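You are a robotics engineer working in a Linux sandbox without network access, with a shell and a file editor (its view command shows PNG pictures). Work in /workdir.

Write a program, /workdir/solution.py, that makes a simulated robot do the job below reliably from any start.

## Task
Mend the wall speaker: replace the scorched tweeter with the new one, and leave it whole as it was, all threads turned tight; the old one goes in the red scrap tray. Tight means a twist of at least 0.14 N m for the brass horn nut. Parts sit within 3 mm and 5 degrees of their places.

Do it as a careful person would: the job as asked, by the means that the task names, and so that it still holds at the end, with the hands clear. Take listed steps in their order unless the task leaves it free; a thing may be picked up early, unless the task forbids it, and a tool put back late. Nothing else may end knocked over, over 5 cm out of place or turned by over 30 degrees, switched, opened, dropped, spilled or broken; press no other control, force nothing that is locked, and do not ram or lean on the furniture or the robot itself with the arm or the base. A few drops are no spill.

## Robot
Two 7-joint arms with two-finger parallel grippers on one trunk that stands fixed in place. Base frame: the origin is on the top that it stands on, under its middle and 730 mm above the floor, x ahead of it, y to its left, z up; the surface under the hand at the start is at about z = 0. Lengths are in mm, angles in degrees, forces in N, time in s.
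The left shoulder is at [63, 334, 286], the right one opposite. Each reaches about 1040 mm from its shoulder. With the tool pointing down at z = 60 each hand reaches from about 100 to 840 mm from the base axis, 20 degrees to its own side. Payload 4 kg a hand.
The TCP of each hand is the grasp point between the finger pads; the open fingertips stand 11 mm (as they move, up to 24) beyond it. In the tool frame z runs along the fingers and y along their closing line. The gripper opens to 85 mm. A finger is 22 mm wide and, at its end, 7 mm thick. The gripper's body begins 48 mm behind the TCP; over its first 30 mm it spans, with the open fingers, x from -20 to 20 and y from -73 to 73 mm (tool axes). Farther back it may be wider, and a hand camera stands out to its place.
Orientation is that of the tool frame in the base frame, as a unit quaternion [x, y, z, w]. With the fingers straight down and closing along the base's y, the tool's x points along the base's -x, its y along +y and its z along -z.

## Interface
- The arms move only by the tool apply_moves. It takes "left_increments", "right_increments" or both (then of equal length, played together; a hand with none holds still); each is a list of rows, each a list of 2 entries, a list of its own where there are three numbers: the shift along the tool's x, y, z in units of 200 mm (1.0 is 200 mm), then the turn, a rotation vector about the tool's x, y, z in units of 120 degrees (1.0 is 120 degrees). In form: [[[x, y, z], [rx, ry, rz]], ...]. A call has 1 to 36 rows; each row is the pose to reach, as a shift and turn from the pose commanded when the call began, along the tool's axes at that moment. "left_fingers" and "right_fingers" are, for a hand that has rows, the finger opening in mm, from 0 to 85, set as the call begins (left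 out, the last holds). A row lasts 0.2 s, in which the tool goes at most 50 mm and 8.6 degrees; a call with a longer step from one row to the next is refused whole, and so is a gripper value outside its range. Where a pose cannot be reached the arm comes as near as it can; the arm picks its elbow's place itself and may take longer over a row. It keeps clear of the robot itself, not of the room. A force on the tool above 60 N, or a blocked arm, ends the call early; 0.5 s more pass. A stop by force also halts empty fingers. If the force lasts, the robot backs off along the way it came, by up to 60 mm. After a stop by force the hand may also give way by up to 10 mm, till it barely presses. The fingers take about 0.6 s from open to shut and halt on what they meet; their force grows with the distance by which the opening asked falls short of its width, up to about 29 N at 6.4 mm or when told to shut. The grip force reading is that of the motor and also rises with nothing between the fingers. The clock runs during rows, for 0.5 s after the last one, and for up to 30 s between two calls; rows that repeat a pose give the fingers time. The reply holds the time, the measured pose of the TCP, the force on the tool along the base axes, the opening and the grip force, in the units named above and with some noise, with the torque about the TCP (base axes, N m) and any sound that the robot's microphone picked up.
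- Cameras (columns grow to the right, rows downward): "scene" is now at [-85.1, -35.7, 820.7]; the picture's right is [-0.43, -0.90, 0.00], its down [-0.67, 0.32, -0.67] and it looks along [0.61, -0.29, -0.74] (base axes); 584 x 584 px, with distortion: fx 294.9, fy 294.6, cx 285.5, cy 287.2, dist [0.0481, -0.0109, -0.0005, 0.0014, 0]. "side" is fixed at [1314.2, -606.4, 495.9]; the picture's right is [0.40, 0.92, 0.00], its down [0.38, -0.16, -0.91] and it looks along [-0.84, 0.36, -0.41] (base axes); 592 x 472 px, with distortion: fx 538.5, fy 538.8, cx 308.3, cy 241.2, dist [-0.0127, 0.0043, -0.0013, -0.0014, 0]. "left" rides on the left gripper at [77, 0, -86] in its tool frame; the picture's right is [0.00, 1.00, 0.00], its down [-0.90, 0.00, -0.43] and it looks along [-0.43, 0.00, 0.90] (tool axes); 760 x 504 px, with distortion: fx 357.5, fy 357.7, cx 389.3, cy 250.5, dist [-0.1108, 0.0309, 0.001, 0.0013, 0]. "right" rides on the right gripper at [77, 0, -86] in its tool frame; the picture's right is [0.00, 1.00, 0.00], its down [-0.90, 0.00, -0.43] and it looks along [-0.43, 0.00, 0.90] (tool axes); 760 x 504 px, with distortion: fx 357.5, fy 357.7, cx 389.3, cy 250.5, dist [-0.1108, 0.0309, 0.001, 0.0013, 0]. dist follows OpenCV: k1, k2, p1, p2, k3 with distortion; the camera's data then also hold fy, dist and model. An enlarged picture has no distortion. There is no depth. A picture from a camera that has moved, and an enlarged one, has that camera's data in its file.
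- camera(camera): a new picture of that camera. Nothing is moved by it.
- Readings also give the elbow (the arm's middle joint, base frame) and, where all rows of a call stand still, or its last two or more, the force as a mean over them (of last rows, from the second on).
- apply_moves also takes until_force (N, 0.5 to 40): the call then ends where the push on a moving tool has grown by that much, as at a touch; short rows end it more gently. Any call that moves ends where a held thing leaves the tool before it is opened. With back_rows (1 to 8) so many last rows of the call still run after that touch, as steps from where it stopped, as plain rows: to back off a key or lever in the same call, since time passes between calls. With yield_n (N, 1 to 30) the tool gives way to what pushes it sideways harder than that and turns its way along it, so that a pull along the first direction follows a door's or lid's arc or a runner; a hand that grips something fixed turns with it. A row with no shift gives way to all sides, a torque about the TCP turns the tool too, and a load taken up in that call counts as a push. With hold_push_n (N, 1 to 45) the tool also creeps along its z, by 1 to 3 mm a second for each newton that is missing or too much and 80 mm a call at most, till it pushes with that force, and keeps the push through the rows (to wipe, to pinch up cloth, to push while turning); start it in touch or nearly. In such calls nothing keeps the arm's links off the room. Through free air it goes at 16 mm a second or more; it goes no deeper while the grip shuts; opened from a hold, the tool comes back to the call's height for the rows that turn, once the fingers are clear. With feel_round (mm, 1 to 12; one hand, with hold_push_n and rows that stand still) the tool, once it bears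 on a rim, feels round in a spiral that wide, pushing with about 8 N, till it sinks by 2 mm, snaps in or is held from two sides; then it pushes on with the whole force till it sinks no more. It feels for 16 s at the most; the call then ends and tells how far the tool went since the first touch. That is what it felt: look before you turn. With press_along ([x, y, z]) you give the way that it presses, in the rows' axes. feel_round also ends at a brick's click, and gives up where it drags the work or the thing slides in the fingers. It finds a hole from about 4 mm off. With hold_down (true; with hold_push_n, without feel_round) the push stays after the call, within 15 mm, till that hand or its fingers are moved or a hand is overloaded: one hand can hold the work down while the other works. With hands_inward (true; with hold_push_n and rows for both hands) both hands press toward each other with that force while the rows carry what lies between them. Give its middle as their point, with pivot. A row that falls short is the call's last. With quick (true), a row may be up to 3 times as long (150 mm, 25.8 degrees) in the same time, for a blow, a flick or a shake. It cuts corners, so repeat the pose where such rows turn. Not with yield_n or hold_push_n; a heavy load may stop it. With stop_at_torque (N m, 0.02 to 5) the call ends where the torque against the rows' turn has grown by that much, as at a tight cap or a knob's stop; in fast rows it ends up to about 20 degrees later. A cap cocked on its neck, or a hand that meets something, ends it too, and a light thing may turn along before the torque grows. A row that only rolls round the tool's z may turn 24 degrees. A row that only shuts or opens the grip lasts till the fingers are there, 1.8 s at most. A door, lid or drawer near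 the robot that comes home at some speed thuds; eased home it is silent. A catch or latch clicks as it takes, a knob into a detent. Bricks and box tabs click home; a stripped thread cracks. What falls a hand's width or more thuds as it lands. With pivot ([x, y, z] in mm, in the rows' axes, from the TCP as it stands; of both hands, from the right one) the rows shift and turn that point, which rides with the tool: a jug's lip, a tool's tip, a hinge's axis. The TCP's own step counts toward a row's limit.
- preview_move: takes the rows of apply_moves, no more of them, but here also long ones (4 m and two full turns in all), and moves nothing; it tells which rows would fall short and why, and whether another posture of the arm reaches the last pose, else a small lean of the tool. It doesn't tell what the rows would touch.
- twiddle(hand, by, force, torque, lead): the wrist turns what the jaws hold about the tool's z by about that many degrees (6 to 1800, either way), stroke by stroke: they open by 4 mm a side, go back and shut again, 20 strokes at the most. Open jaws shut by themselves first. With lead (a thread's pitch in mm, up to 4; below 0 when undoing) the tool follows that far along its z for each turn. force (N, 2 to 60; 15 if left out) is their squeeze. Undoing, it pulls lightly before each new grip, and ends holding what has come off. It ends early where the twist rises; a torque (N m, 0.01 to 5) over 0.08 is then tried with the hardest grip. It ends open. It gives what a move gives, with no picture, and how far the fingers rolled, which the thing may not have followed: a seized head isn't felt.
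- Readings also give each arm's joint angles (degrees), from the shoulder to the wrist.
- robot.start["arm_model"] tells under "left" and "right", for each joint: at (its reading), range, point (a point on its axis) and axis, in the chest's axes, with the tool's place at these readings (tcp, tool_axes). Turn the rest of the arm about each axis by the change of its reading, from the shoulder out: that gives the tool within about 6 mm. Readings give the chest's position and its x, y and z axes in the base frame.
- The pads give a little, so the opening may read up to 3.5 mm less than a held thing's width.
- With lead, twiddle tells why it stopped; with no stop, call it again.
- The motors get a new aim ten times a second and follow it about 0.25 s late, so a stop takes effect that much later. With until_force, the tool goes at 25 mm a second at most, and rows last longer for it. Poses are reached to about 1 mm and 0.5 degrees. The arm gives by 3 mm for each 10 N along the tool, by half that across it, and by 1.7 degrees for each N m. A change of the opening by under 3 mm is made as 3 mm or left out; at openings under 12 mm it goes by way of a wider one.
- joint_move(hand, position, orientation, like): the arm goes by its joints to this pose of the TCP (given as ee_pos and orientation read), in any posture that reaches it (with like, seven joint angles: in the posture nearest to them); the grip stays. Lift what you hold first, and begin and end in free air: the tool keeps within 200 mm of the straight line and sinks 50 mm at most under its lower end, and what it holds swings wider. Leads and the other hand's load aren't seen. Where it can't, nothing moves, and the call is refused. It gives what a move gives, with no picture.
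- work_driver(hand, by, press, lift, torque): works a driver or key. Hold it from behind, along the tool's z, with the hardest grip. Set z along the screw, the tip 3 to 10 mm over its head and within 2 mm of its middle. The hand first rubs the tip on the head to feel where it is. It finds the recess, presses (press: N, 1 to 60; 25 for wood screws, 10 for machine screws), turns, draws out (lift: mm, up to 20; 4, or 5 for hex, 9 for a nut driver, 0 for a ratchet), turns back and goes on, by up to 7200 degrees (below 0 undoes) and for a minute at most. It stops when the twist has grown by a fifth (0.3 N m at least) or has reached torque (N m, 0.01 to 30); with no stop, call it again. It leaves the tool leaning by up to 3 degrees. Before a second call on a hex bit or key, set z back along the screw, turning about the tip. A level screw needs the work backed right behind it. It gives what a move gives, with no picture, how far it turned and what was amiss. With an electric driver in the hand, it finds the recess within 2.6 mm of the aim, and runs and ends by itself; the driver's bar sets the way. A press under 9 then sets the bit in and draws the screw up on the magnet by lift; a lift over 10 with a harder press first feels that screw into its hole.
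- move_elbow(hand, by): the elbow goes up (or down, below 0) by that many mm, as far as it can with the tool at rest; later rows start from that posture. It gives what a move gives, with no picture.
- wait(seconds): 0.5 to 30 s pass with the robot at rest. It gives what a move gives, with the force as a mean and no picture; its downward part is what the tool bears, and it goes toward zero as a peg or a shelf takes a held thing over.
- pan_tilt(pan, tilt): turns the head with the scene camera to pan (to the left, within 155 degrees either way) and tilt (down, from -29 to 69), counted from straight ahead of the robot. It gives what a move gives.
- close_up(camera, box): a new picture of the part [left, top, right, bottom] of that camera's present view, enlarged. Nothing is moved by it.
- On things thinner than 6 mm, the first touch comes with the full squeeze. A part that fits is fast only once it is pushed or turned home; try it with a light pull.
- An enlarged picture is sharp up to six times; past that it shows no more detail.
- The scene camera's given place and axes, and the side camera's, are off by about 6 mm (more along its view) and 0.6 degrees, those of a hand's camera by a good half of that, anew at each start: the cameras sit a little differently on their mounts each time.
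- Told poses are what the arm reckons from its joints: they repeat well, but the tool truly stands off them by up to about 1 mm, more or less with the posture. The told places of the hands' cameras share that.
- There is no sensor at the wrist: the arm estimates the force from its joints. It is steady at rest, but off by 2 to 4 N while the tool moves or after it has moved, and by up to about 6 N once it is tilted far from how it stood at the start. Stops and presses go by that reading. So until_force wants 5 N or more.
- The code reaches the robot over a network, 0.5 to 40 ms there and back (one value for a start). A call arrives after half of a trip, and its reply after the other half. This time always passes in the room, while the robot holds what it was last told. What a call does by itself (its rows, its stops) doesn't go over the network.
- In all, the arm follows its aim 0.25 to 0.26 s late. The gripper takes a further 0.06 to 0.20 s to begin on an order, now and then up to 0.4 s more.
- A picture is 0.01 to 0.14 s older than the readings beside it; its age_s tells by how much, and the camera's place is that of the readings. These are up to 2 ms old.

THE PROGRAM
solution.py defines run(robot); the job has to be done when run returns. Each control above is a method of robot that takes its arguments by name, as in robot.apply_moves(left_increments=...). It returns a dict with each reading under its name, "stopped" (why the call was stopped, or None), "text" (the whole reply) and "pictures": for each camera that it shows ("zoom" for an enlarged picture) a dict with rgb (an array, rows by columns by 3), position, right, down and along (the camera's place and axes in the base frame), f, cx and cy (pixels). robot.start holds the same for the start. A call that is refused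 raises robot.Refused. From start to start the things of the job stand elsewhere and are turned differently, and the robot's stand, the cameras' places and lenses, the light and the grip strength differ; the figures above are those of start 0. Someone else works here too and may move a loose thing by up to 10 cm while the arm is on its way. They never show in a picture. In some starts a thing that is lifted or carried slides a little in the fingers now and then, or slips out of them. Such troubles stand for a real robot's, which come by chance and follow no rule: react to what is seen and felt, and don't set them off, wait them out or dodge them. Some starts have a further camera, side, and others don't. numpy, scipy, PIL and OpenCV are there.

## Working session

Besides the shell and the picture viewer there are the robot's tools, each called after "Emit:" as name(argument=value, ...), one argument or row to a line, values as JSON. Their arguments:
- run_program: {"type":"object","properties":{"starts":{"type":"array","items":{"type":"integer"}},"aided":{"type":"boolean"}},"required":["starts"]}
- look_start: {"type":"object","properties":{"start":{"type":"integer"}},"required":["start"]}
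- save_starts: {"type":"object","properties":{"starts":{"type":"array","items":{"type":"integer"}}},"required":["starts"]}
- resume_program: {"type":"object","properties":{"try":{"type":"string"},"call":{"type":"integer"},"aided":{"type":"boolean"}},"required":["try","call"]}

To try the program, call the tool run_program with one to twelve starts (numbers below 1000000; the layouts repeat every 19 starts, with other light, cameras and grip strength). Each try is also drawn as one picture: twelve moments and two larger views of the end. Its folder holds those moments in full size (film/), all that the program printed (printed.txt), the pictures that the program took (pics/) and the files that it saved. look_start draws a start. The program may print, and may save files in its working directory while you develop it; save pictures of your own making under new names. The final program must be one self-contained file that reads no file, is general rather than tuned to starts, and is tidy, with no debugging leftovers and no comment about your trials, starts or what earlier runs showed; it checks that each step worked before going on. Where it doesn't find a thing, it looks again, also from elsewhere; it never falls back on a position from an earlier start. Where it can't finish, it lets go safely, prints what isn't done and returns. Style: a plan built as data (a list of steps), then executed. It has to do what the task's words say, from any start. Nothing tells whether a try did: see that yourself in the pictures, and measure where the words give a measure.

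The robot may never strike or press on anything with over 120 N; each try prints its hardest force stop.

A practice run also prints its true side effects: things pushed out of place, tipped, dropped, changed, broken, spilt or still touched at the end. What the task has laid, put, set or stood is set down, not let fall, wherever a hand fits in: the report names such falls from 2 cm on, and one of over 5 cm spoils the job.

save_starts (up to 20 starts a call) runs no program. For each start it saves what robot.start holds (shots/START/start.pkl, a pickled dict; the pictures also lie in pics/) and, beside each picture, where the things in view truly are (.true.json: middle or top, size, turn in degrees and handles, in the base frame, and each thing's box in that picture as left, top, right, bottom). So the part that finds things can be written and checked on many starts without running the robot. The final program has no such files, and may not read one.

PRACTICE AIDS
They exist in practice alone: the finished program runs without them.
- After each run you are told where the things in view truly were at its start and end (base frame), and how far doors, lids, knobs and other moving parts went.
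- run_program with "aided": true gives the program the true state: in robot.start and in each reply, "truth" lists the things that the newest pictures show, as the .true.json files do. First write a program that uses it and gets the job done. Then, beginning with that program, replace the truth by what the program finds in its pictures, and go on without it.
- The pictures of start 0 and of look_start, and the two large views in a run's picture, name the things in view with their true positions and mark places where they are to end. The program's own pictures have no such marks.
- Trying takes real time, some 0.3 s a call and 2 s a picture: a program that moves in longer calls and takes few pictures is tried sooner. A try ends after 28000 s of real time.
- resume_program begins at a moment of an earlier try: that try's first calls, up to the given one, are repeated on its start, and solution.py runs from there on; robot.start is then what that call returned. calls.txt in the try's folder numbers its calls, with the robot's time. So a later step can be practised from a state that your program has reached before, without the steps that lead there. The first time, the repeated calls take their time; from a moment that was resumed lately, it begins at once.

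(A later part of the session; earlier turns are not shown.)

```bash
cd /workdir; cat dev/debug.py; cat dev/lg.sh; ls runs | grep 046; cat dev/tp.py
```

```text
# ======== development wrapper
import time, pickle, traceback
np.set_printoptions(suppress=True,precision=2,linewidth=200)
_log=open('log.txt','w'); _st={'pic':0,'call':0,'job':None,'fits':[]}
def _w(*a): print(*a,file=_log,flush=True)
def _S(T):
    j=_st['job']; B=j.speaker.pose if j and j.speaker.pose is not None else np.eye(4)
    B=B.copy(); B[2,3]=0; P=inv(B)@T
    return '[%.1f %.1f %.1f y%.1f t%.1f %.1f]'%(*P[:3,3],heading(P[:3,0]),*np.degrees(np.arcsin(P[2,:2].clip(-1,1))))
_call=Arm.call
def _callw(self,control,goal=None,**k):
    try: return _call(self,control,goal,**k)
    except self.robot.Refused as e: _w('  REFUSED',control,e); _st['call']-=1; raise
    finally:
        _st['call']+=1; r=self.reply
        if control=='twiddle' and not _st.get('tw'): _st['tw']=1; _w(list(r))
        ex={a:b for a,b in k.items() if 'incr' not in a and a not in('hand','position','orientation','like')}
        extra=' '.join(l for l in r['text'].split('\n') if not l.startswith(('left','right','chest','head','time','stopped','picture')))
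        _w(f"  c{_st['call']} t{r['time']:.0f}",control[:5],self.hand[0],_S(self.pose),'o%.1f'%self.read('opening'),'F',self.read('contact_force'),'q3 %d q5 %d q7 %d'%tuple(self.read('joint angles')[2::2]),ex or '',('STOP '+r['stopped'][:90]) if r['stopped'] else '',extra)
Arm.call=_callw
_look=Arm.look
def _lookw(self,at=None):
    s=_look(self,at); _st['pic']+=1; _st['call']+=1; s.n=_st['pic']; _w(f"  c{_st['call']} PIC {s.n} zoom {s.zoom:.1f}"); return s
Arm.look=_lookw
_fit=fit
def _name(shape):
    return next((n for n,p in PARTS.items() if p.shape is shape),'speaker' if shape is SPEAKER else 'tray' if shape is TRAY else '?')
def fit(shots,body,others,freedom,*a,**k):
    f=_fit(shots,body,others,freedom,*a,**k); d=inv(body.pose)@f.pose
    _w('      fit',_name(body.shape),'p%d'%getattr(shots[0],'n',0),_S(f.pose),'d',d[:3,3],turn_of(d),'sup %.2f'%f.support,f.seen,'free',''.join('1' if x else '0' for x in freedom))
    _st['fits'].append(dict(pic=getattr(shots[0],'n',0),name=_name(body.shape),guess=body.pose,pose=f.pose,freedom=freedom,axes=k.get('axes',a[1] if len(a)>1 else np.eye(4)),mount=shots[0].mount,balance=shots[0].balance,opening=_st['job'].arm.read('opening'),others=[(_name(o.shape),o.pose) for o in others if _name(o.shape)!='?'],support=f.support))
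    return f
def _wrap(n):
    f=getattr(Job,n)
    def g(self,*a,**k):
        _st['job']=self; _w('>',n,*[x for x in a if isinstance(x,str)])
        t0=time.process_time()
        if n=='search': _save(self,_st['i'],'srch')
        try: r=f(self,*a,**k)
        except Exception as e: _w('! ',n,repr(e)); raise
        if n in('check_grip','close_on'): _w('     grip',self.grip[:3,3],'lean %.1f'%self.lean(),'seen',self.grip_as_seen[:3,3])
        if n=='best_grasp': _w('      pinch',[p is r.pinch for p in self.parts[a[0]].shape.pinches].index(True),_S(self.parts[a[0]].pose@r.hold),r.opening,'cpu %.1f'%(time.process_time()-t0))
        if n=='search': b=self.parts[a[0]]; _w('      found',_S(frame(b.middle,b.pose[:3,:3])),'tilt %.0f low %.1f'%(angle_between(b.pose[:3,2],UP),b.points[:,2].min()),'cpu %.1f'%(time.process_time()-t0))
        if n=='free_spot': _w('     ',_S(r),'tool',_S(r@inv(self.grip)),'cpu %.1f'%(time.process_time()-t0))
        if n=='survey': _w('     mount',(self.arm.mount-NOMINAL_MOUNT)[:3,3],'balance',self.arm.balance,'speaker',self.speaker.pose[:3,3],'bias',self.arm.bias)
        return r
    g.__name__=n; setattr(Job,n,g); return f,g
_m=dict(_wrap(n) for n in ('clear_the_way','survey','bring_near','lay_aside','stand_up','scrap','fit_part','screw_on','withdraw','recover','approach','close_on','check_grip','best_grasp','free_spot','put','insert','let_go','check_seated','search'))
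def _save(job,i,tag='state'):
    d=dict(last={n:b.last for n,b in job.parts.items()},pinch=[p is job.pinch for p in job.parts[job.held].shape.pinches].index(True) if job.held else 0,i=i,call=_st['call'],pic=_st['pic'],speaker=job.speaker.pose,tray=job.tray.pose,parts={n:b.pose for n,b in job.parts.items()},mat=None if job.mat is None else {**job.mat.__dict__,'clutter':[(b.shape.solids[0].half,b.pose) for b in job.mat.clutter]},
      rest={k:v for k,v in job.__dict__.items() if k not in('arm','idle_arm','pinch','speaker','tray','parts','mat')},
      arm={k:v for k,v in job.arm.__dict__.items() if k not in('robot','whole_view','reply')},view=job.arm.whole_view and {k:v for k,v in job.arm.whole_view.__dict__.items() if k!='hand'},reply={k:v for k,v in job.arm.reply.items() if k!='pictures'})
    pickle.dump(d,open(tag+'_%02d_c%d.pkl'%(i,_st['call']),'wb'))
def _restore(self,robot,middle):
    d=pickle.load(open(RESUME,'rb')); self.__dict__.update(d['rest']); _st.update(call=d['call'],pic=d['pic'],job=self)
    self.arm=Arm.__new__(Arm); self.arm.__dict__.update(d['arm']); self.arm.robot=robot; self.arm.senses=np.ones(7); self.arm.reach=self.arm.links[:2].sum()-22; self.arm.reply=d['reply']
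    self.pinch=None; self.arm.whole_view=Shot.__new__(Shot); self.arm.whole_view.__dict__.update(d['view'])
    self.speaker,self.tray=Body(SPEAKER,d['speaker']),Body(TRAY,d['tray']); self.parts={n:Body(PARTS[n].shape,p) for n,p in d['parts'].items()}
    for n,p in d.get('last',{}).items(): self.parts[n].last=p
    if self.held: sh=self.parts[self.held].shape; self.pinch=sh.pinches[d.get('pinch',0)]
    self.mat=Mat.__new__(Mat); self.mat.middle=d['speaker'][:3,3]; self.mat.__dict__.update(d['mat']); self.mat.clutter=[Body(Shape([block(VAGUE,h[0],h[1],(-1,0),NO_EDGES)]),p) for h,p in self.mat.clutter]
    for b in self.mat.clutter:
        h=b.shape.half; away=heading((b.pose-self.speaker.pose)[:3,3])-90; yaw=away+wrapped(heading(b.pose[:3,0])+90*(h[1]>h[0])-away,180)
        b.shape=Shape([block(VAGUE,h[:2].max(),h[:2].min(),(-1,0),NO_EDGES)]); b.pose=pose(b.pose[:3,3],(0,0,yaw))
_rec=Job.recover
def _recw(job,*a):
    if job.mat: _save(job,_st['i'],'rec')
    return _rec(job,*a)
Job.recover=_recw
def _step(i,f):
    def g(job,*a):
        _st['i']=i
        if _st.pop('rec',0): _rec(job,*a)
        if i>1: _save(job,i)
        _w('=== step',i,'call',_st['call']); return f(job,*a)
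    g.__name__=f.__name__; return g
PLAN[:]=[(_step(i,_m.get(s[0],s[0])),*s[1:]) for i,s in enumerate(PLAN)]
_follow=Arm.follow
def _followw(self,path,**k):
    j=_st['job']
    if DROP and j and j.held and self.load and 'until_force' not in k and len(path)>3 and len(path)!=9 and _st.get('drops',0)<MAXDROP and _st['i'] in DROPSTEPS and _st.get('dropped')!=_st['i']:
        if 'rng' not in _st: _st['rng']=np.random.default_rng(int(self.robot.start['pictures']['scene']['rgb'].sum())+SEED)
        if _st['rng'].random()<DROP*min(len(path),16):
            n=int(_st['rng'].integers(1,len(path)-1)); _follow(self,path[:n],**k); self.load=0; _st['drops']=_st.get('drops',0)+1; _st['dropped']=_st['i']
            _w('## PRACTICE DROP',j.held,_S(self.pose@j.grip)); print('practice drop',j.held,_S(self.pose@j.grip))
            _follow(self,path[n:n+2],right_fingers=self.opening+8.); self.fingers(0)
            raise Trouble('practice drop')
    return _follow(self,path,**k)
Arm.follow=_followw
DROP=0; MAXDROP=3; SEED=0; DROPSTEPS=range(20)
RESUME=None
STEPS=None
#OPTIONS
if RESUME:
    find_mat=lambda robot:0; _st['rec']='/rec_' in RESUME
    Job.__init__=_restore; PLAN[:]=PLAN[pickle.load(open(RESUME,'rb'))['i']:]
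if STEPS: PLAN[:]=PLAN[:STEPS]
_run=run
def run(robot):
    t=time.time()
    try: _run(robot)
    except BaseException: print(traceback.format_exc()[-1500:])
    pickle.dump(_st['fits'],open('fits.pkl','wb')); print('real s',int(time.time()-t))
#!/bin/sh
# lg.sh run [fits]
f=/workdir/runs/$1/log.txt
if [ -n "$2" ]; then cat $f; else grep -v '      fit' $f; fi | sed -e 's/stopped in row/row/; s/(right hand): the force on the tool changed.*/touch/; s/apply r //; s/right_fingers/fing/; s/until_force/uf/' | cut -c1-170
046_start152
046_start155
046_start156
046_start157
046_start158
046_start159
046_start160
046_start161
046_start162
046_start163
# offline planner test
import sys,glob,types
src=open('/workdir/solution.py').read().replace("open('log.txt','w')","sys.stdout")
exec(src)
def mk(run,state):
    global RESUME
    RESUME=glob.glob(f'/workdir/runs/{run}/{state}*.pkl')[0]; j=Job.__new__(Job); _restore(j,None,None); return j
def sim(j,name,P):
    j.held=None; j.fitted.discard(name); b=j.parts[name]; B=j.speaker.pose.copy(); B[2,3]=0; b.pose=B@P
    print('###',name,_S(b.pose))
    for k in range(4):
        try:
            g=j.best_grasp(name); T=b.pose@g.hold
            j.arm.reply=dict(j.arm.reply); j.arm.reply['right_ee_pos']=T[:3,3]-j.arm.bias; j.arm.reply['right_orientation']=Rotation.from_matrix(T[:3,:3]).as_quat()
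            j.held,j.pinch,j.grip=name,g.pinch,inv(g.hold); s=j.free_spot(name); j.held=None; b.pose=s
        except Trouble as e: j.held=None; return
        if b.upright: break
def lying(shape,x,y,yaw,roll,level=10):
    R=spin(z=yaw)@(spin(y=roll) if shape.period else spin(x=roll)); m=carried(R,shape.middle)
    return shift(x-m[0],y-m[1],level-carried(R,shape.points)[:,2].min())@R
```

```bash
cd /workdir; for r in 155 156 158 162; do echo "== $r"; cat runs/046_start$r/printed.txt | head -20; ls runs/046_start$r | head -30 | tr '\n' ' '; done; sh dev/lg.sh 046_start155 | sed -n 1,70p
```

```text
== 155
practice drop new tweeter [49.3 -105.9 162.8 y-88.4 t-0.1 0.0]
bring near new tweeter: practice drop
bring near new tweeter: the hand cannot get at the new tweeter
bring near new tweeter: the new tweeter is not to be seen
bring near new tweeter: the hand cannot get at the new tweeter
bring near new tweeter: the hand cannot get at the new tweeter
Not done: bring near new tweeter
real s 2031
calls.txt film film.png fits.pkl log.txt pics printed.txt rec_02_c282.pkl rec_02_c34.pkl rec_02_c381.pkl rec_02_c53.pkl solution.py srch_02_c142.pkl srch_02_c188.pkl srch_02_c287.pkl srch_02_c301.pkl srch_02_c323.pkl srch_02_c349.pkl srch_02_c386.pkl srch_02_c41.pkl srch_02_c58.pkl srch_02_c96.pkl state_02_c19.pkl state_02_c287.pkl state_02_c386.pkl state_02_c41.pkl state_02_c58.pkl == 156
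practice drop new tweeter [-150.4 -102.5 127.6 y-50.2 t-0.1 0.4]
bring near new tweeter: practice drop
bring near new tweeter: the fingers have missed the new tweeter
bring near new tweeter: the fingers have missed the new tweeter
bring near new tweeter: the fingers have missed the new tweeter
bring near new tweeter: the hand does not get round the new tweeter
Not done: bring near new tweeter
real s 719
calls.txt film film.png fits.pkl log.txt pics printed.txt rec_02_c125.pkl rec_02_c34.pkl rec_02_c64.pkl rec_02_c86.pkl solution.py srch_02_c131.pkl srch_02_c141.pkl srch_02_c155.pkl srch_02_c165.pkl srch_02_c40.pkl srch_02_c70.pkl srch_02_c92.pkl state_02_c131.pkl state_02_c19.pkl state_02_c40.pkl state_02_c70.pkl state_02_c92.pkl == 158
practice drop new tweeter [-323.3 -109.6 100.7 y-45.0 t-0.0 0.2]
bring near new tweeter: practice drop
bring near new tweeter: the hand cannot get at the new tweeter
bring near new tweeter: the new tweeter is not to be seen
bring near new tweeter: the hand cannot get at the new tweeter
bring near new tweeter: the hand cannot get at the new tweeter
Not done: bring near new tweeter
real s 1663
calls.txt film film.png fits.pkl log.txt pics printed.txt rec_02_c108.pkl rec_02_c212.pkl rec_02_c286.pkl rec_02_c34.pkl solution.py srch_02_c113.pkl srch_02_c217.pkl srch_02_c291.pkl srch_02_c393.pkl srch_02_c40.pkl state_02_c113.pkl state_02_c20.pkl state_02_c217.pkl state_02_c291.pkl state_02_c40.pkl == 162
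practice drop new tweeter [-302.2 8.7 137.9 y-45.0 t0.1 0.0]
bring near new tweeter: practice drop
bring near new tweeter: the hand cannot get at the new tweeter
bring near new tweeter: the hand cannot get at the new tweeter
bring near new tweeter: the hand cannot get at the new tweeter
bring near new tweeter: the hand cannot get at the new tweeter
Not done: bring near new tweeter
real s 363
calls.txt film film.png fits.pkl log.txt pics printed.txt rec_02_c32.pkl rec_02_c47.pkl rec_02_c60.pkl rec_02_c73.pkl solution.py srch_02_c38.pkl srch_02_c52.pkl srch_02_c65.pkl srch_02_c78.pkl state_02_c19.pkl state_02_c38.pkl state_02_c52.pkl state_02_c65.pkl state_02_c78.pkl === step 0 call 0
> clear_the_way
  c1 t3 [397.0 -484.7 390.9 y-179.9 t0.0 0.0] o85.1 F [-0.3, -0.2, -0.4] q3 37 q5 -4 q7 -149 {'yield_n': 3}  
  c2 t4 [396.5 -485.0 410.6 y-179.9 t0.0 0.0] o85.1 F [-0.1, 0.2, -0.5] q3 37 q5 -4 q7 -149   
  c3 t14 apply l [430.4 230.8 366.0 y-180.0 t-0.1 -0.2] o85.1 F [-2.8, -0.6, 0.4] q3 2 q5 0 q7 165 {'uf': 15}  
=== step 1 call 3
> survey
  c4 t22 joint r [650.0 -361.5 388.4 y-3.3 t4.9 0.2] o85.1 F [0.4, -0.1, -0.4] q3 1 q5 0 q7 0   
  c5 t23 [650.0 -361.5 388.7 y-3.3 t4.9 0.2] o85.1 F [0.4, -0.3, -0.3] q3 1 q5 0 q7 0 {'fing': 85.0}  
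  c6 PIC 1 zoom 1.0
  c7 t29 [-19.7 -0.1 289.8 y-89.9 t0.1 0.0] o85.1 F [0.1, 0.6, 0.9] q3 -8 q5 5 q7 51   
  c8 PIC 2 zoom 1.0
  c9 t32 [19.9 -0.1 210.4 y-24.9 t-0.2 0.1] o85.1 F [0.7, -1.5, 0.9] q3 -23 q5 15 q7 106   
  c10 PIC 3 zoom 1.0
  c11 t39 joint r [-50.1 0.3 209.8 y-179.7 t-0.0 -0.1] o85.1 F [-0.1, 1.4, -0.1] q3 0 q5 0 q7 -33   
  c12 t40 [-50.0 0.2 210.0 y-179.7 t-0.0 -0.1] o85.1 F [0.0, 1.3, 0.0] q3 0 q5 0 q7 -33   
  c13 PIC 4 zoom 1.0
  c14 t46 joint r [0.1 -0.2 210.5 y90.1 t0.1 0.0] o85.1 F [0.3, -1.3, 0.7] q3 0 q5 0 q7 -126   
  c15 t47 [-0.0 -0.2 210.4 y90.1 t0.1 0.0] o85.1 F [0.2, -1.2, 0.6] q3 0 q5 0 q7 -126   
  c16 PIC 5 zoom 1.0
  c17 t57 joint r [-19.6 -0.6 209.6 y-90.0 t-0.0 0.1] o85.1 F [0.6, -0.5, -0.9] q3 0 q5 0 q7 54   
  c18 t58 [-19.6 -0.6 209.6 y-90.0 t-0.0 0.1] o85.1 F [0.7, -0.3, -0.8] q3 0 q5 0 q7 54   
  c19 PIC 6 zoom 1.0
     mount [-2.2  -3.24 -2.43] balance [0.93 1.   1.08] speaker [ 614.94 -405.96   10.  ] bias [ 0.18  0.41 -0.11]
=== step 2 call 19
> bring_near new tweeter
> best_grasp new tweeter
      pinch 0 [-242.9 33.6 46.8 y-165.0 t10.0 0.0] 76 cpu 0.2
> stand_up new tweeter
> lay_aside new tweeter
> approach new tweeter
> best_grasp new tweeter
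      pinch 0 [-242.9 33.6 46.8 y-165.0 t10.0 0.0] 76 cpu 0.2
  c20 t66 joint r [-218.6 41.2 209.5 y-165.1 t9.8 -0.1] o85.1 F [-0.1, -0.5, 1.2] q3 0 q5 1 q7 -9   
  c21 t67 [-226.5 38.4 144.9 y-165.2 t9.9 -0.0] o76.0 F [-0.2, -0.9, 1.5] q3 0 q5 0 q7 -9 {'fing': 76.0}  
  c22 PIC 7 zoom 1.0
  c23 t69 [-236.3 36.8 78.3 y-165.2 t9.9 -0.0] o76.0 F [-0.4, -1.7, 0.0] q3 0 q5 0 q7 -9   
  c24 PIC 8 zoom 1.0
  c25 t70 [-236.5 36.7 76.4 y-165.2 t9.9 -0.0] o76.0 F [0.3, -0.3, -0.1] q3 0 q5 0 q7 -9   
  c26 t73 [-242.0 34.6 46.6 y-165.2 t9.9 -0.0] o76.0 F [0.1, -1.0, 1.8] q3 0 q5 0 q7 -9 {'uf': 6}  
  c27 PIC 9 zoom 1.0
> close_on new tweeter
  c28 t74 [-242.2 34.9 46.7 y-165.2 t9.9 -0.0] o51.7 F [0.1, -1.1, 1.2] q3 1 q5 0 q7 -9 {'fing': 0.0}  
  c29 PIC 10 zoom 1.6
     grip [-4.04 -0.11 36.52] lean 10.0 seen [-4.19  0.07 36.88]
  c30 t76 [-242.2 35.3 58.6 y-165.2 t9.9 -0.0] o51.7 F [0.8, -0.5, -1.2] q3 1 q5 0 q7 -9 {'uf': 25}  
> free_spot new tweeter
      [83.3 -124.3 10.0 y-90.0 t0.0 0.0] tool [85.6 -124.3 46.7 y-180.0 t10.0 0.1] cpu 2.2
> put
  c31 t81 [-223.7 43.1 199.9 y-165.2 t9.9 -0.0] o51.7 F [-0.8, 0.1, -2.3] q3 1 q5 0 q7 -8   
  c32 t85 [51.6 -105.8 199.5 y-178.4 t9.9 0.2] o51.7 F [0.9, 0.2, -1.4] q3 7 q5 3 q7 -50   
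## PRACTICE DROP new tweeter [49.3 -105.9 162.8 y-88.4 t-0.1 0.0]
  c33 t86 [85.1 -123.9 199.8 y-179.9 t9.9 -0.1] o60.8 F [1.0, -0.5, -0.3] q3 7 q5 3 q7 -55 {'fing': 60.0}  
  c34 t87 [85.4 -124.1 199.4 y-179.9 t9.9 -0.1] o0.0 F [0.5, -0.6, -0.3] q3 7 q5 3 q7 -55 {'fing': 0.0}  heard: thud, thud
!  put Trouble('practice drop')
!  lay_aside Trouble('practice drop')
!  stand_up Trouble('practice drop')
!  bring_near Trouble('practice drop')
> recover new tweeter
  c35 t89 wait r [85.4 -124.1 199.4 y-179.9 t9.9 -0.1] o0.0 F [0.5, -0.5, -0.2] q3 7 q5 3 q7 -55 {'seconds': 1}  
> let_go
  c36 t90 [85.5 -124.1 200.3 y-179.9 t9.9 -0.1] o14.0 F [0.2, -0.8, -0.4] q3 7 q5 3 q7 -55 {'fing': 14.0}  
  c37 t91 [90.9 -124.3 229.6 y-179.9 t9.9 -0.1] o14.0 F [0.4, -0.2, -1.0] q3 7 q5 3 q7 -55   
  c38 t92 [99.1 -124.0 274.1 y-179.9 t9.9 -0.1] o14.0 F [-0.7, -0.6, 0.3] q3 8 q5 3 q7 -55   
  c39 t99 joint r [0.4 0.2 290.4 y-90.0 t0.1 0.1] o14.0 F [-0.8, -0.4, 0.2] q3 -1 q5 0 q7 52   
  c40 t100 [0.4 0.2 290.2 y-90.0 t0.0 0.3] o85.1 F [-0.8, -0.7, 0.2] q3 -1 q5 0 q7 52 {'fing': 85.0}  
  c41 PIC 11 zoom 1.0
=== step 2 call 41
> bring_near new tweeter
> stand_up new tweeter
```

```bash
cd /workdir; for r in 155 156 158 162; do echo "== $r"; grep -A0 -E "found|pinch|^! +(search|best_grasp|close_on)" runs/046_start$r/log.txt | cut -c1-150; done; echo; grep -h -A2 "^> bring_near" runs/0{35,39,46}*/log.txt | grep pinch | awk '{print $3,$4,$6,$7}' | sort | uniq -c | sort -k5 | head -60
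```

```text
== 155
      pinch 0 [-242.9 33.6 46.8 y-165.0 t10.0 0.0] 76 cpu 0.2
--
      pinch 0 [-242.9 33.6 46.8 y-165.0 t10.0 0.0] 76 cpu 0.2
--
      found [-13.9 147.8 58.8 y-10.2 t41.3 -46.7] tilt 79 low 33.0 cpu 50.8
--
!  best_grasp Trouble('the hand cannot get at the new tweeter')
--
      found [3.8 -87.1 98.4 y66.9 t-69.7 7.3] tilt 109 low 71.3 cpu 81.3
--
      pinch 0 [3.8 -91.8 109.5 y-90.4 t-8.8 -0.0] 76 cpu 0.2
--
      found [-49.8 89.4 32.0 y-37.1 t60.2 -22.0] tilt 71 low 6.7 cpu 162.1
--
      pinch 0 [-49.8 99.5 44.4 y-89.9 t5.9 -0.0] 76 cpu 3.8
--
      found [4.8 -89.6 102.7 y-164.4 t36.1 -46.5] tilt 111 low 75.4 cpu 134.7
--
      pinch 0 [7.9 -96.6 112.6 y-90.5 t-20.8 14.0] 76 cpu 0.1
--
!  search Trouble('the new tweeter is not to be seen')
--
      found [-1.5 -86.8 97.4 y-1.2 t1.6 70.7] tilt 109 low 70.1 cpu 62.2
--
      pinch 0 [-1.5 -91.6 108.4 y-90.7 t-9.3 -0.0] 76 cpu 0.1
--
      found [-3.6 -79.7 79.7 y95.3 t-75.2 -1.5] tilt 105 low 52.4 cpu 94.1
--
      pinch 0 [-3.7 -89.5 90.5 y-90.9 t-4.7 -0.0] 76 cpu 0.9
--
      found [1.3 -81.5 85.4 y3.4 t-16.5 67.2] tilt 105 low 58.1 cpu 109.3
--
      pinch 0 [1.2 -86.6 96.5 y-91.3 t-10.3 0.0] 76 cpu 0.1
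--
      found [-125.8 81.2 41.7 y-21.7 t67.5 -20.6] tilt 81 low 15.8 cpu 165.5
--
!  best_grasp Trouble('the hand cannot get at the new tweeter')
--
      found [14.7 54.2 109.3 y94.4 t-19.8 66.5] tilt 102 low 82.2 cpu 46.2
--
!  best_grasp Trouble('the hand cannot get at the new tweeter')
== 156
      pinch 0 [-280.0 -85.8 42.5 y-135.0 t30.0 0.0] 76 cpu 0.2
--
      pinch 0 [-280.0 -85.8 42.5 y-135.0 t30.0 0.0] 76 cpu 0.2
--
      found [-14.2 -15.8 115.8 y169.6 t73.3 -2.9] tilt 106 low 88.5 cpu 49.7
--
      pinch 1 [-29.6 -14.1 157.6 y-92.9 t9.6 -16.4] 36 cpu 3.0
--
!  close_on Trouble('the fingers have missed the new tweeter')
--
      found [-15.7 -21.1 121.2 y81.5 t-27.9 -57.7] tilt 105 low 94.1 cpu 21.0
--
      pinch 1 [-29.7 -13.3 162.3 y-93.0 t9.7 -14.9] 36 cpu 0.7
--
!  close_on Trouble('the fingers have missed the new tweeter')
--
      found [-15.2 -29.2 116.3 y159.7 t74.3 -5.1] tilt 105 low 89.2 cpu 23.2
--
      pinch 1 [-29.4 -27.4 158.5 y-93.0 t9.7 -14.8] 36 cpu 2.8
--
      pinch 1 [-29.4 -34.0 158.5 y-93.2 t9.7 -14.8] 36 cpu 2.5
--
      pinch 1 [-29.1 -38.9 158.5 y-93.2 t9.7 -14.8] 36 cpu 2.5
--
!  close_on Trouble('the fingers have missed the new tweeter')
--
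      found [3.0 -87.2 98.4 y54.6 t-66.4 12.4] tilt 110 low 71.1 cpu 22.8
--
      pinch 0 [2.9 -92.1 109.3 y-90.6 t-9.7 -0.0] 76 cpu 0.1
--
      found [-0.4 -79.2 77.5 y0.1 t-1.5 75.5] tilt 104 low 50.3 cpu 45.0
--
      pinch 0 [-0.4 -90.0 87.7 y-90.2 t-9.4 0.0] 76 cpu 1.6
--
      found [-7.5 -85.2 93.6 y-155.7 t49.1 -34.1] tilt 110 low 66.2 cpu 21.7
--
      pinch 0 [-7.5 -90.1 104.5 y-90.1 t-9.6 0.0] 76 cpu 0.4
--
      found [-8.8 -79.4 79.6 y-166.8 t42.1 -44.2] tilt 105 low 52.6 cpu 84.6
--
      pinch 0 [-8.9 -90.3 89.8 y-90.5 t-9.7 -0.0] 76 cpu 1.3
== 158
      pinch 0 [-323.6 -105.5 41.3 y-135.0 t40.0 0.0] 76 cpu 0.2
--
      pinch 0 [-323.6 -105.5 41.3 y-135.0 t40.0 0.0] 76 cpu 0.2
--
      found [3.5 -83.8 72.2 y11.5 t-44.1 -43.8] tilt 79 low 46.6 cpu 184.4
--
!  best_grasp Trouble('the hand cannot get at the new tweeter')
--
!  search Trouble('the new tweeter is not to be seen')
--
      found [-86.0 151.4 39.6 y7.0 t-31.4 -56.5] tilt 80 low 13.8 cpu 203.4
--
!  best_grasp Trouble('the hand cannot get at the new tweeter')
--
      found [-8.8 141.7 52.4 y14.7 t-35.0 48.7] tilt 109 low 25.0 cpu 236.5
--
      pinch 1 [15.1 126.8 86.9 y-164.0 t37.4 19.1] 24 cpu 3.3
--
      found [-42.6 151.0 43.9 y176.1 t-18.8 67.8] tilt 79 low 18.0 cpu 45.0
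--
!  best_grasp Trouble('the hand cannot get at the new tweeter')
== 162
      pinch 0 [-313.0 6.9 43.8 y-135.0 t25.0 0.0] 76 cpu 0.2
--
      pinch 0 [-313.0 6.9 43.8 y-135.0 t25.0 0.0] 76 cpu 0.2
--
      found [-132.1 -111.2 35.1 y-100.7 t0.9 -66.3] tilt 66 low 9.7 cpu 30.4
--
!  best_grasp Trouble('the hand cannot get at the new tweeter')
--
      found [-131.8 -111.3 35.2 y-126.9 t45.7 -34.9] tilt 66 low 9.8 cpu 21.6
--
!  best_grasp Trouble('the hand cannot get at the new tweeter')
--
      found [-132.3 -111.7 35.2 y-100.6 t0.9 -66.2] tilt 66 low 9.7 cpu 21.3
--
!  best_grasp Trouble('the hand cannot get at the new tweeter')
--
      found [-132.2 -111.5 35.5 y-100.9 t1.4 -66.3] tilt 66 low 10.0 cpu 20.6
--
!  best_grasp Trouble('the hand cannot get at the new tweeter')

      1 [-242.5 33.0 y-0.0 t-10.0
      1 [-246.6 -12.0 y-0.0 t-15.0
      1 [-117.5 -142.5 y-105.0 t10.0
      1 [-242.9 33.6 y-165.0 t10.0
      1 [-246.6 -11.9 y-180.0 t15.0
      1 [-266.9 83.0 y-150.0 t20.0
      1 [-267.1 83.0 y-150.0 t20.0
      1 [-267.1 83.4 y-150.0 t20.0
      1 [-291.5 64.0 y-135.0 t20.0
      1 [-291.7 64.4 y-135.0 t20.0
      1 [-313.9 78.2 y-150.0 t20.0
      1 [-313.0 6.9 y-135.0 t25.0
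      1 [-313.1 6.6 y-135.0 t25.0
      1 [-313.3 6.6 y-135.0 t25.0
      1 [-328.3 25.6 y-150.0 t25.0
      1 [-328.4 25.7 y-150.0 t25.0
      1 [-328.8 25.5 y-150.0 t25.0
      1 [-329.4 42.5 y-150.0 t25.0
      1 [-279.5 -85.8 y-135.0 t30.0
      1 [-280.0 -85.8 y-135.0 t30.0
      1 [-302.8 -88.9 y-150.0 t30.0
      1 [-307.8 -68.6 y-135.0 t30.0
      1 [-251.3 -109.0 y-135.0 t35.0
      1 [-323.3 -107.5 y-150.0 t35.0
      1 [-324.4 -105.4 y-150.0 t35.0
      1 [-368.8 10.5 y-150.0 t35.0
      1 [-323.6 -105.5 y-135.0 t40.0
      1 [-326.0 -103.4 y-135.0 t40.0
      1 [-326.2 -103.5 y-135.0 t40.0
      1 [-52.4 -143.9 y-75.0 t5.0
```

View /workdir/runs/046_start156/film.png

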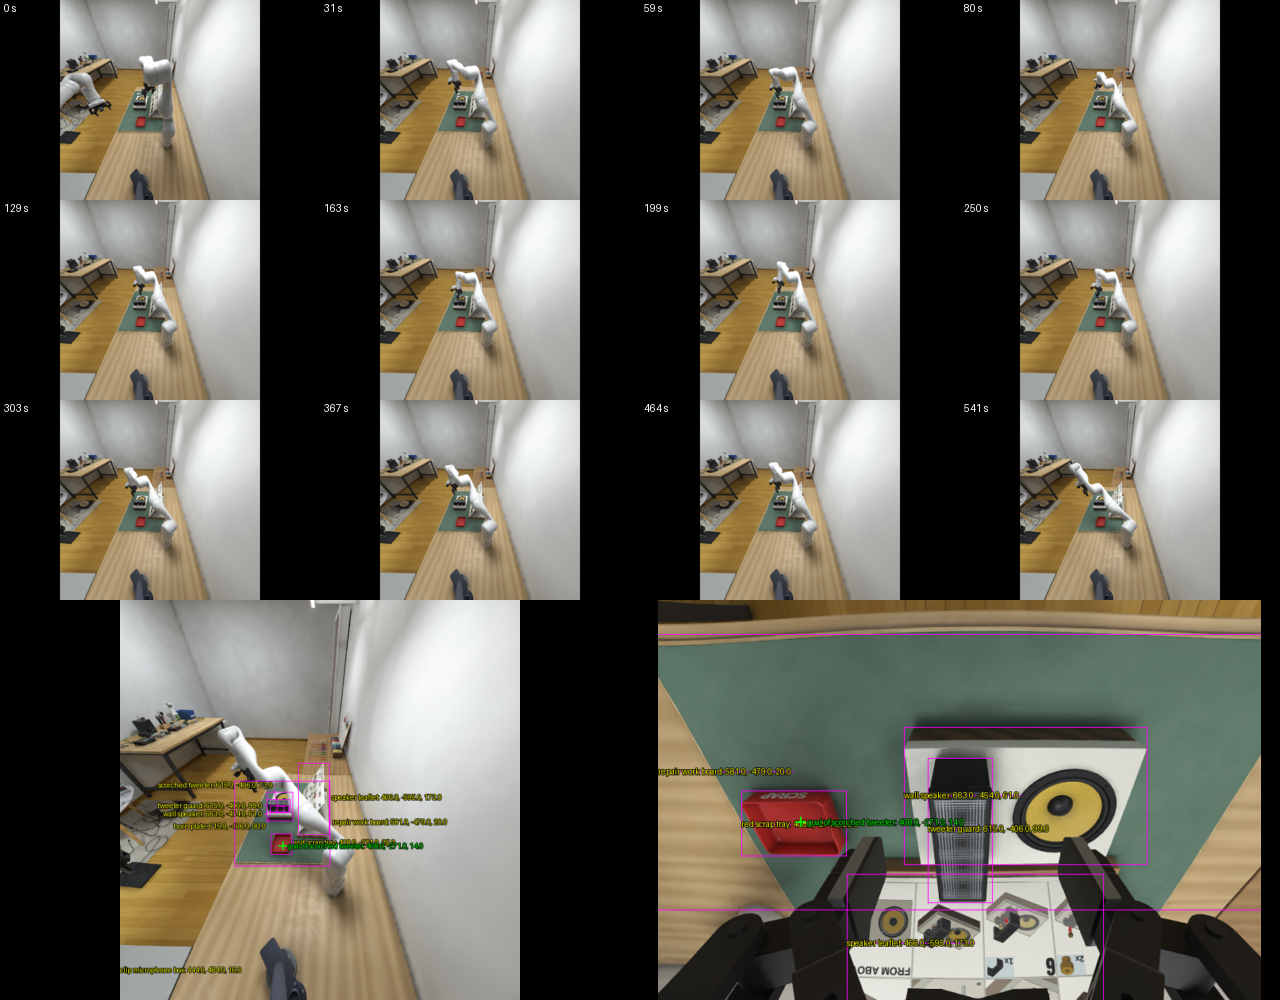

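```bash
cd /workdir; ls dev; cat dev/one.py; grep -c "      found" runs/0[2-4]*/log.txt | grep -v ":0" | wc -l; ls runs/046_start156/pics | head; cat dev/build.sh
```

```text
build.sh
cal.py
cal2.py
cl.py
debug.py
ed.py
geo.py
hand.py
lg.sh
lib0.py
mc.py
mont.py
one.py
ov.py
ovm.py
ovs.py
park.py
pl.py
replay.py
scan.py
t1.py
t2.py
t3.py
thand.py
tm.py
tmat.py
tp.py
ts.py
ttray.py
tune.py
v0.py
v027.py
v028.py
v031.py
vt.py
vt2.py
wb.py
# one.py run name pic[:idx] ... : enlarged overlay of the logged fit (first or idx-th for that picture)
import sys
exec(open('/workdir/dev/ov.py').read().split("if __name__")[0])
def crop(run,name,n,idx=0,W=420):
    fits,files=load(run); fs=[f for f in fits if f['pic']==n and f['name']==name]
    f=fs[idx] if idx is not None else max(fs,key=lambda f:f['support'])
    shot=Shot(pic(files[n]),f['mount'],f['balance'],f['opening']); sh=shape(name); others=[Body(shape(a),p) for a,p in f['others']]
    im=np.ascontiguousarray((255*(pic(files[n])['rgb'][:,:,::-1]/255.)**.75).astype(np.uint8))
    b=Body(sh,f['pose']); px=shot.pixels(b.points); c=px.mean(0); k=min(8,.75*W/np.ptp(px,axis=0).max())
    out=cv2.warpAffine(im,np.array([[k,0,W/2-k*c[0]],[0,k,W/2-k*c[1]]]),(W,W),flags=cv2.INTER_CUBIC)
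    m=find_edges(shot,b,others,2); q=shot.pixels(carried(b.pose,sh.edges[m.keep,:3])); ok=m.found&(norm(q-m.target,axis=1)<1.5*shot.zoom)
    for x,o,te in zip((q-c)*k+W/2,ok,m.telling): cv2.circle(out,tuple(int(v) for v in x),2,((0,255,0) if o else (0,0,255)) if te else (255,200,0),-1)
    cv2.putText(out,'%s %d %.2f'%(run[-3:],n,f['support']),(5,20),0,.6,(0,255,255),2); return out
ims=[]
for a in sys.argv[1:]:
    run,name,ns=a.split(':')
    for n in ns.split(','): ims.append(crop(run,name.replace('_',' '),int(n.rstrip('b')),None if n.endswith('b') else 0))
while len(ims)%3: ims.append(ims[0]*0)
cv2.imwrite('/workdir/pics/ov.png',np.vstack([np.hstack(ims[i:i+3]) for i in range(0,len(ims),3)]))
52
000_left.json
000_left.png
000_right.json
000_right.png
000_scene.json
000_scene.png
000_side.json
000_side.png
008_right.json
008_right.png
cd /workdir; cat src/a_model.py src/b_vision.py src/c_arm.py src/d_job.py > solution.py
if [ "$1" != final ]; then python - "$1" <<'X' >> solution.py
import sys
print(open('/workdir/dev/debug.py').read().replace('#OPTIONS',sys.argv[1]))
X
fi
python -m py_compile solution.py
```

```bash
cd /workdir; cat dev/ov.py | head -50; grep -c "      found" runs/0[2-4]*/log.txt | grep -v ":0" | tr '\n' ' '; nproc
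```

```text
# ov.py run pic[,pic..] : overlay the fits of these pictures
import sys,pickle,json,glob
exec(''.join(open('/workdir/src/'+f).read() for f in ('a_model.py','b_vision.py')))
from PIL import Image
def load(run):
    run='/workdir/runs/'+run+'/'
    fits=pickle.load(open(run+'fits.pkl','rb'))
    files=[f for f in sorted(glob.glob(run+'pics/*.png')) if '/000_' not in f]
    ns=[int(l.split()[2]) for l in open(run+'log.txt') if ' PIC ' in l]
    return fits,dict(zip(ns[::-1],files[::-1]))
def pic(f):
    d=json.load(open(f[:-3]+'json')); d['rgb']=np.array(Image.open(f).convert('RGB')); return d
def shape(n): return SPEAKER if n=='speaker' else TRAY if n=='tray' else PARTS[n].shape
def draw(shot,name,P,im,col,others=()):
    s=shape(name); q=carried(P,s.edges[:,:3]); d=cast(shot.eye,q,[*others,Body(s,P),shot.hand])[0]; ok=d>norm(q-shot.eye,axis=1)-1.5
    for x in shot.pixels(q[ok]): cv2.circle(im,tuple(int(v*16) for v in x),12,col,-1,cv2.LINE_AA,4)
if __name__=='__main__':
    fits,files=load(sys.argv[1]); ims=[]
    for n in map(int,sys.argv[2].split(',')):
        im=np.ascontiguousarray((255*(pic(files[n])['rgb'][:,:,::-1]/255.)**.75).astype(np.uint8))
        fs=[f for f in fits if f['pic']==n]
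        for name in {f['name'] for f in fs}:
            if len(sys.argv)>3: break
            f=max((f for f in fs if f['name']==name),key=lambda f:f['support'])
            draw(Shot(pic(files[n]),f['mount'],f['balance'],f['opening']),name,f['pose'],im,(0,255,0) if f['support']>.55 else (0,0,255))
        cv2.putText(im,str(n),(5,20),0,.7,(0,255,255),2); ims.append(cv2.resize(im,(608,403),interpolation=cv2.INTER_AREA))
    if len(ims)>1 and len(ims)%2: ims.append(ims[0]*0)
    out=ims[0] if len(ims)==1 else np.vstack([np.hstack(ims[i:i+2]) for i in range(0,len(ims),2)])
    cv2.imwrite('/workdir/pics/ov.png',out)
runs/029_start1/log.txt:1 runs/030_start9/log.txt:1 runs/031_start100/log.txt:3 runs/031_start101/log.txt:4 runs/031_start102/log.txt:4 runs/031_start103/log.txt:16 runs/031_start104/log.txt:3 runs/031_start106/log.txt:1 runs/031_start107/log.txt:6 runs/031_start109/log.txt:4 runs/031_start111/log.txt:1 runs/032_start101/log.txt:9 runs/032_start105/log.txt:1 runs/032_start112/log.txt:1 runs/035_start101/log.txt:1 runs/035_start117/log.txt:1 runs/035_start123/log.txt:1 runs/035_start124/log.txt:1 runs/035_start125/log.txt:2 runs/036_start128/log.txt:1 runs/036_start129/log.txt:1 runs/036_start130/log.txt:3 runs/036_start131/log.txt:3 runs/036_start132/log.txt:29 runs/036_start133/log.txt:1 runs/036_start134/log.txt:3 runs/036_start136/log.txt:1 runs/036_start138/log.txt:30 runs/036_start139/log.txt:2 runs/037_start138/log.txt:2 runs/038_start132/log.txt:2 runs/039_start140/log.txt:2 runs/039_start142/log.txt:2 runs/039_start143/log.txt:4 runs/039_start144/log.txt:1 runs/039_start145/log.txt:1 runs/039_start147/log.txt:2 runs/039_start148/log.txt:18 runs/039_start149/log.txt:8 runs/039_start150/log.txt:3 runs/039_start151/log.txt:2 runs/040_start142/log.txt:1 runs/041_start148/log.txt:1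 runs/042_start148/log.txt:4 runs/045_start310/log.txt:2 runs/046_start155/log.txt:9 runs/046_start156/log.txt:7 runs/046_start158/log.txt:4 runs/046_start159/log.txt:1 runs/046_start160/log.txt:4 runs/046_start162/log.txt:4 runs/046_start163/log.txt:1 2
```

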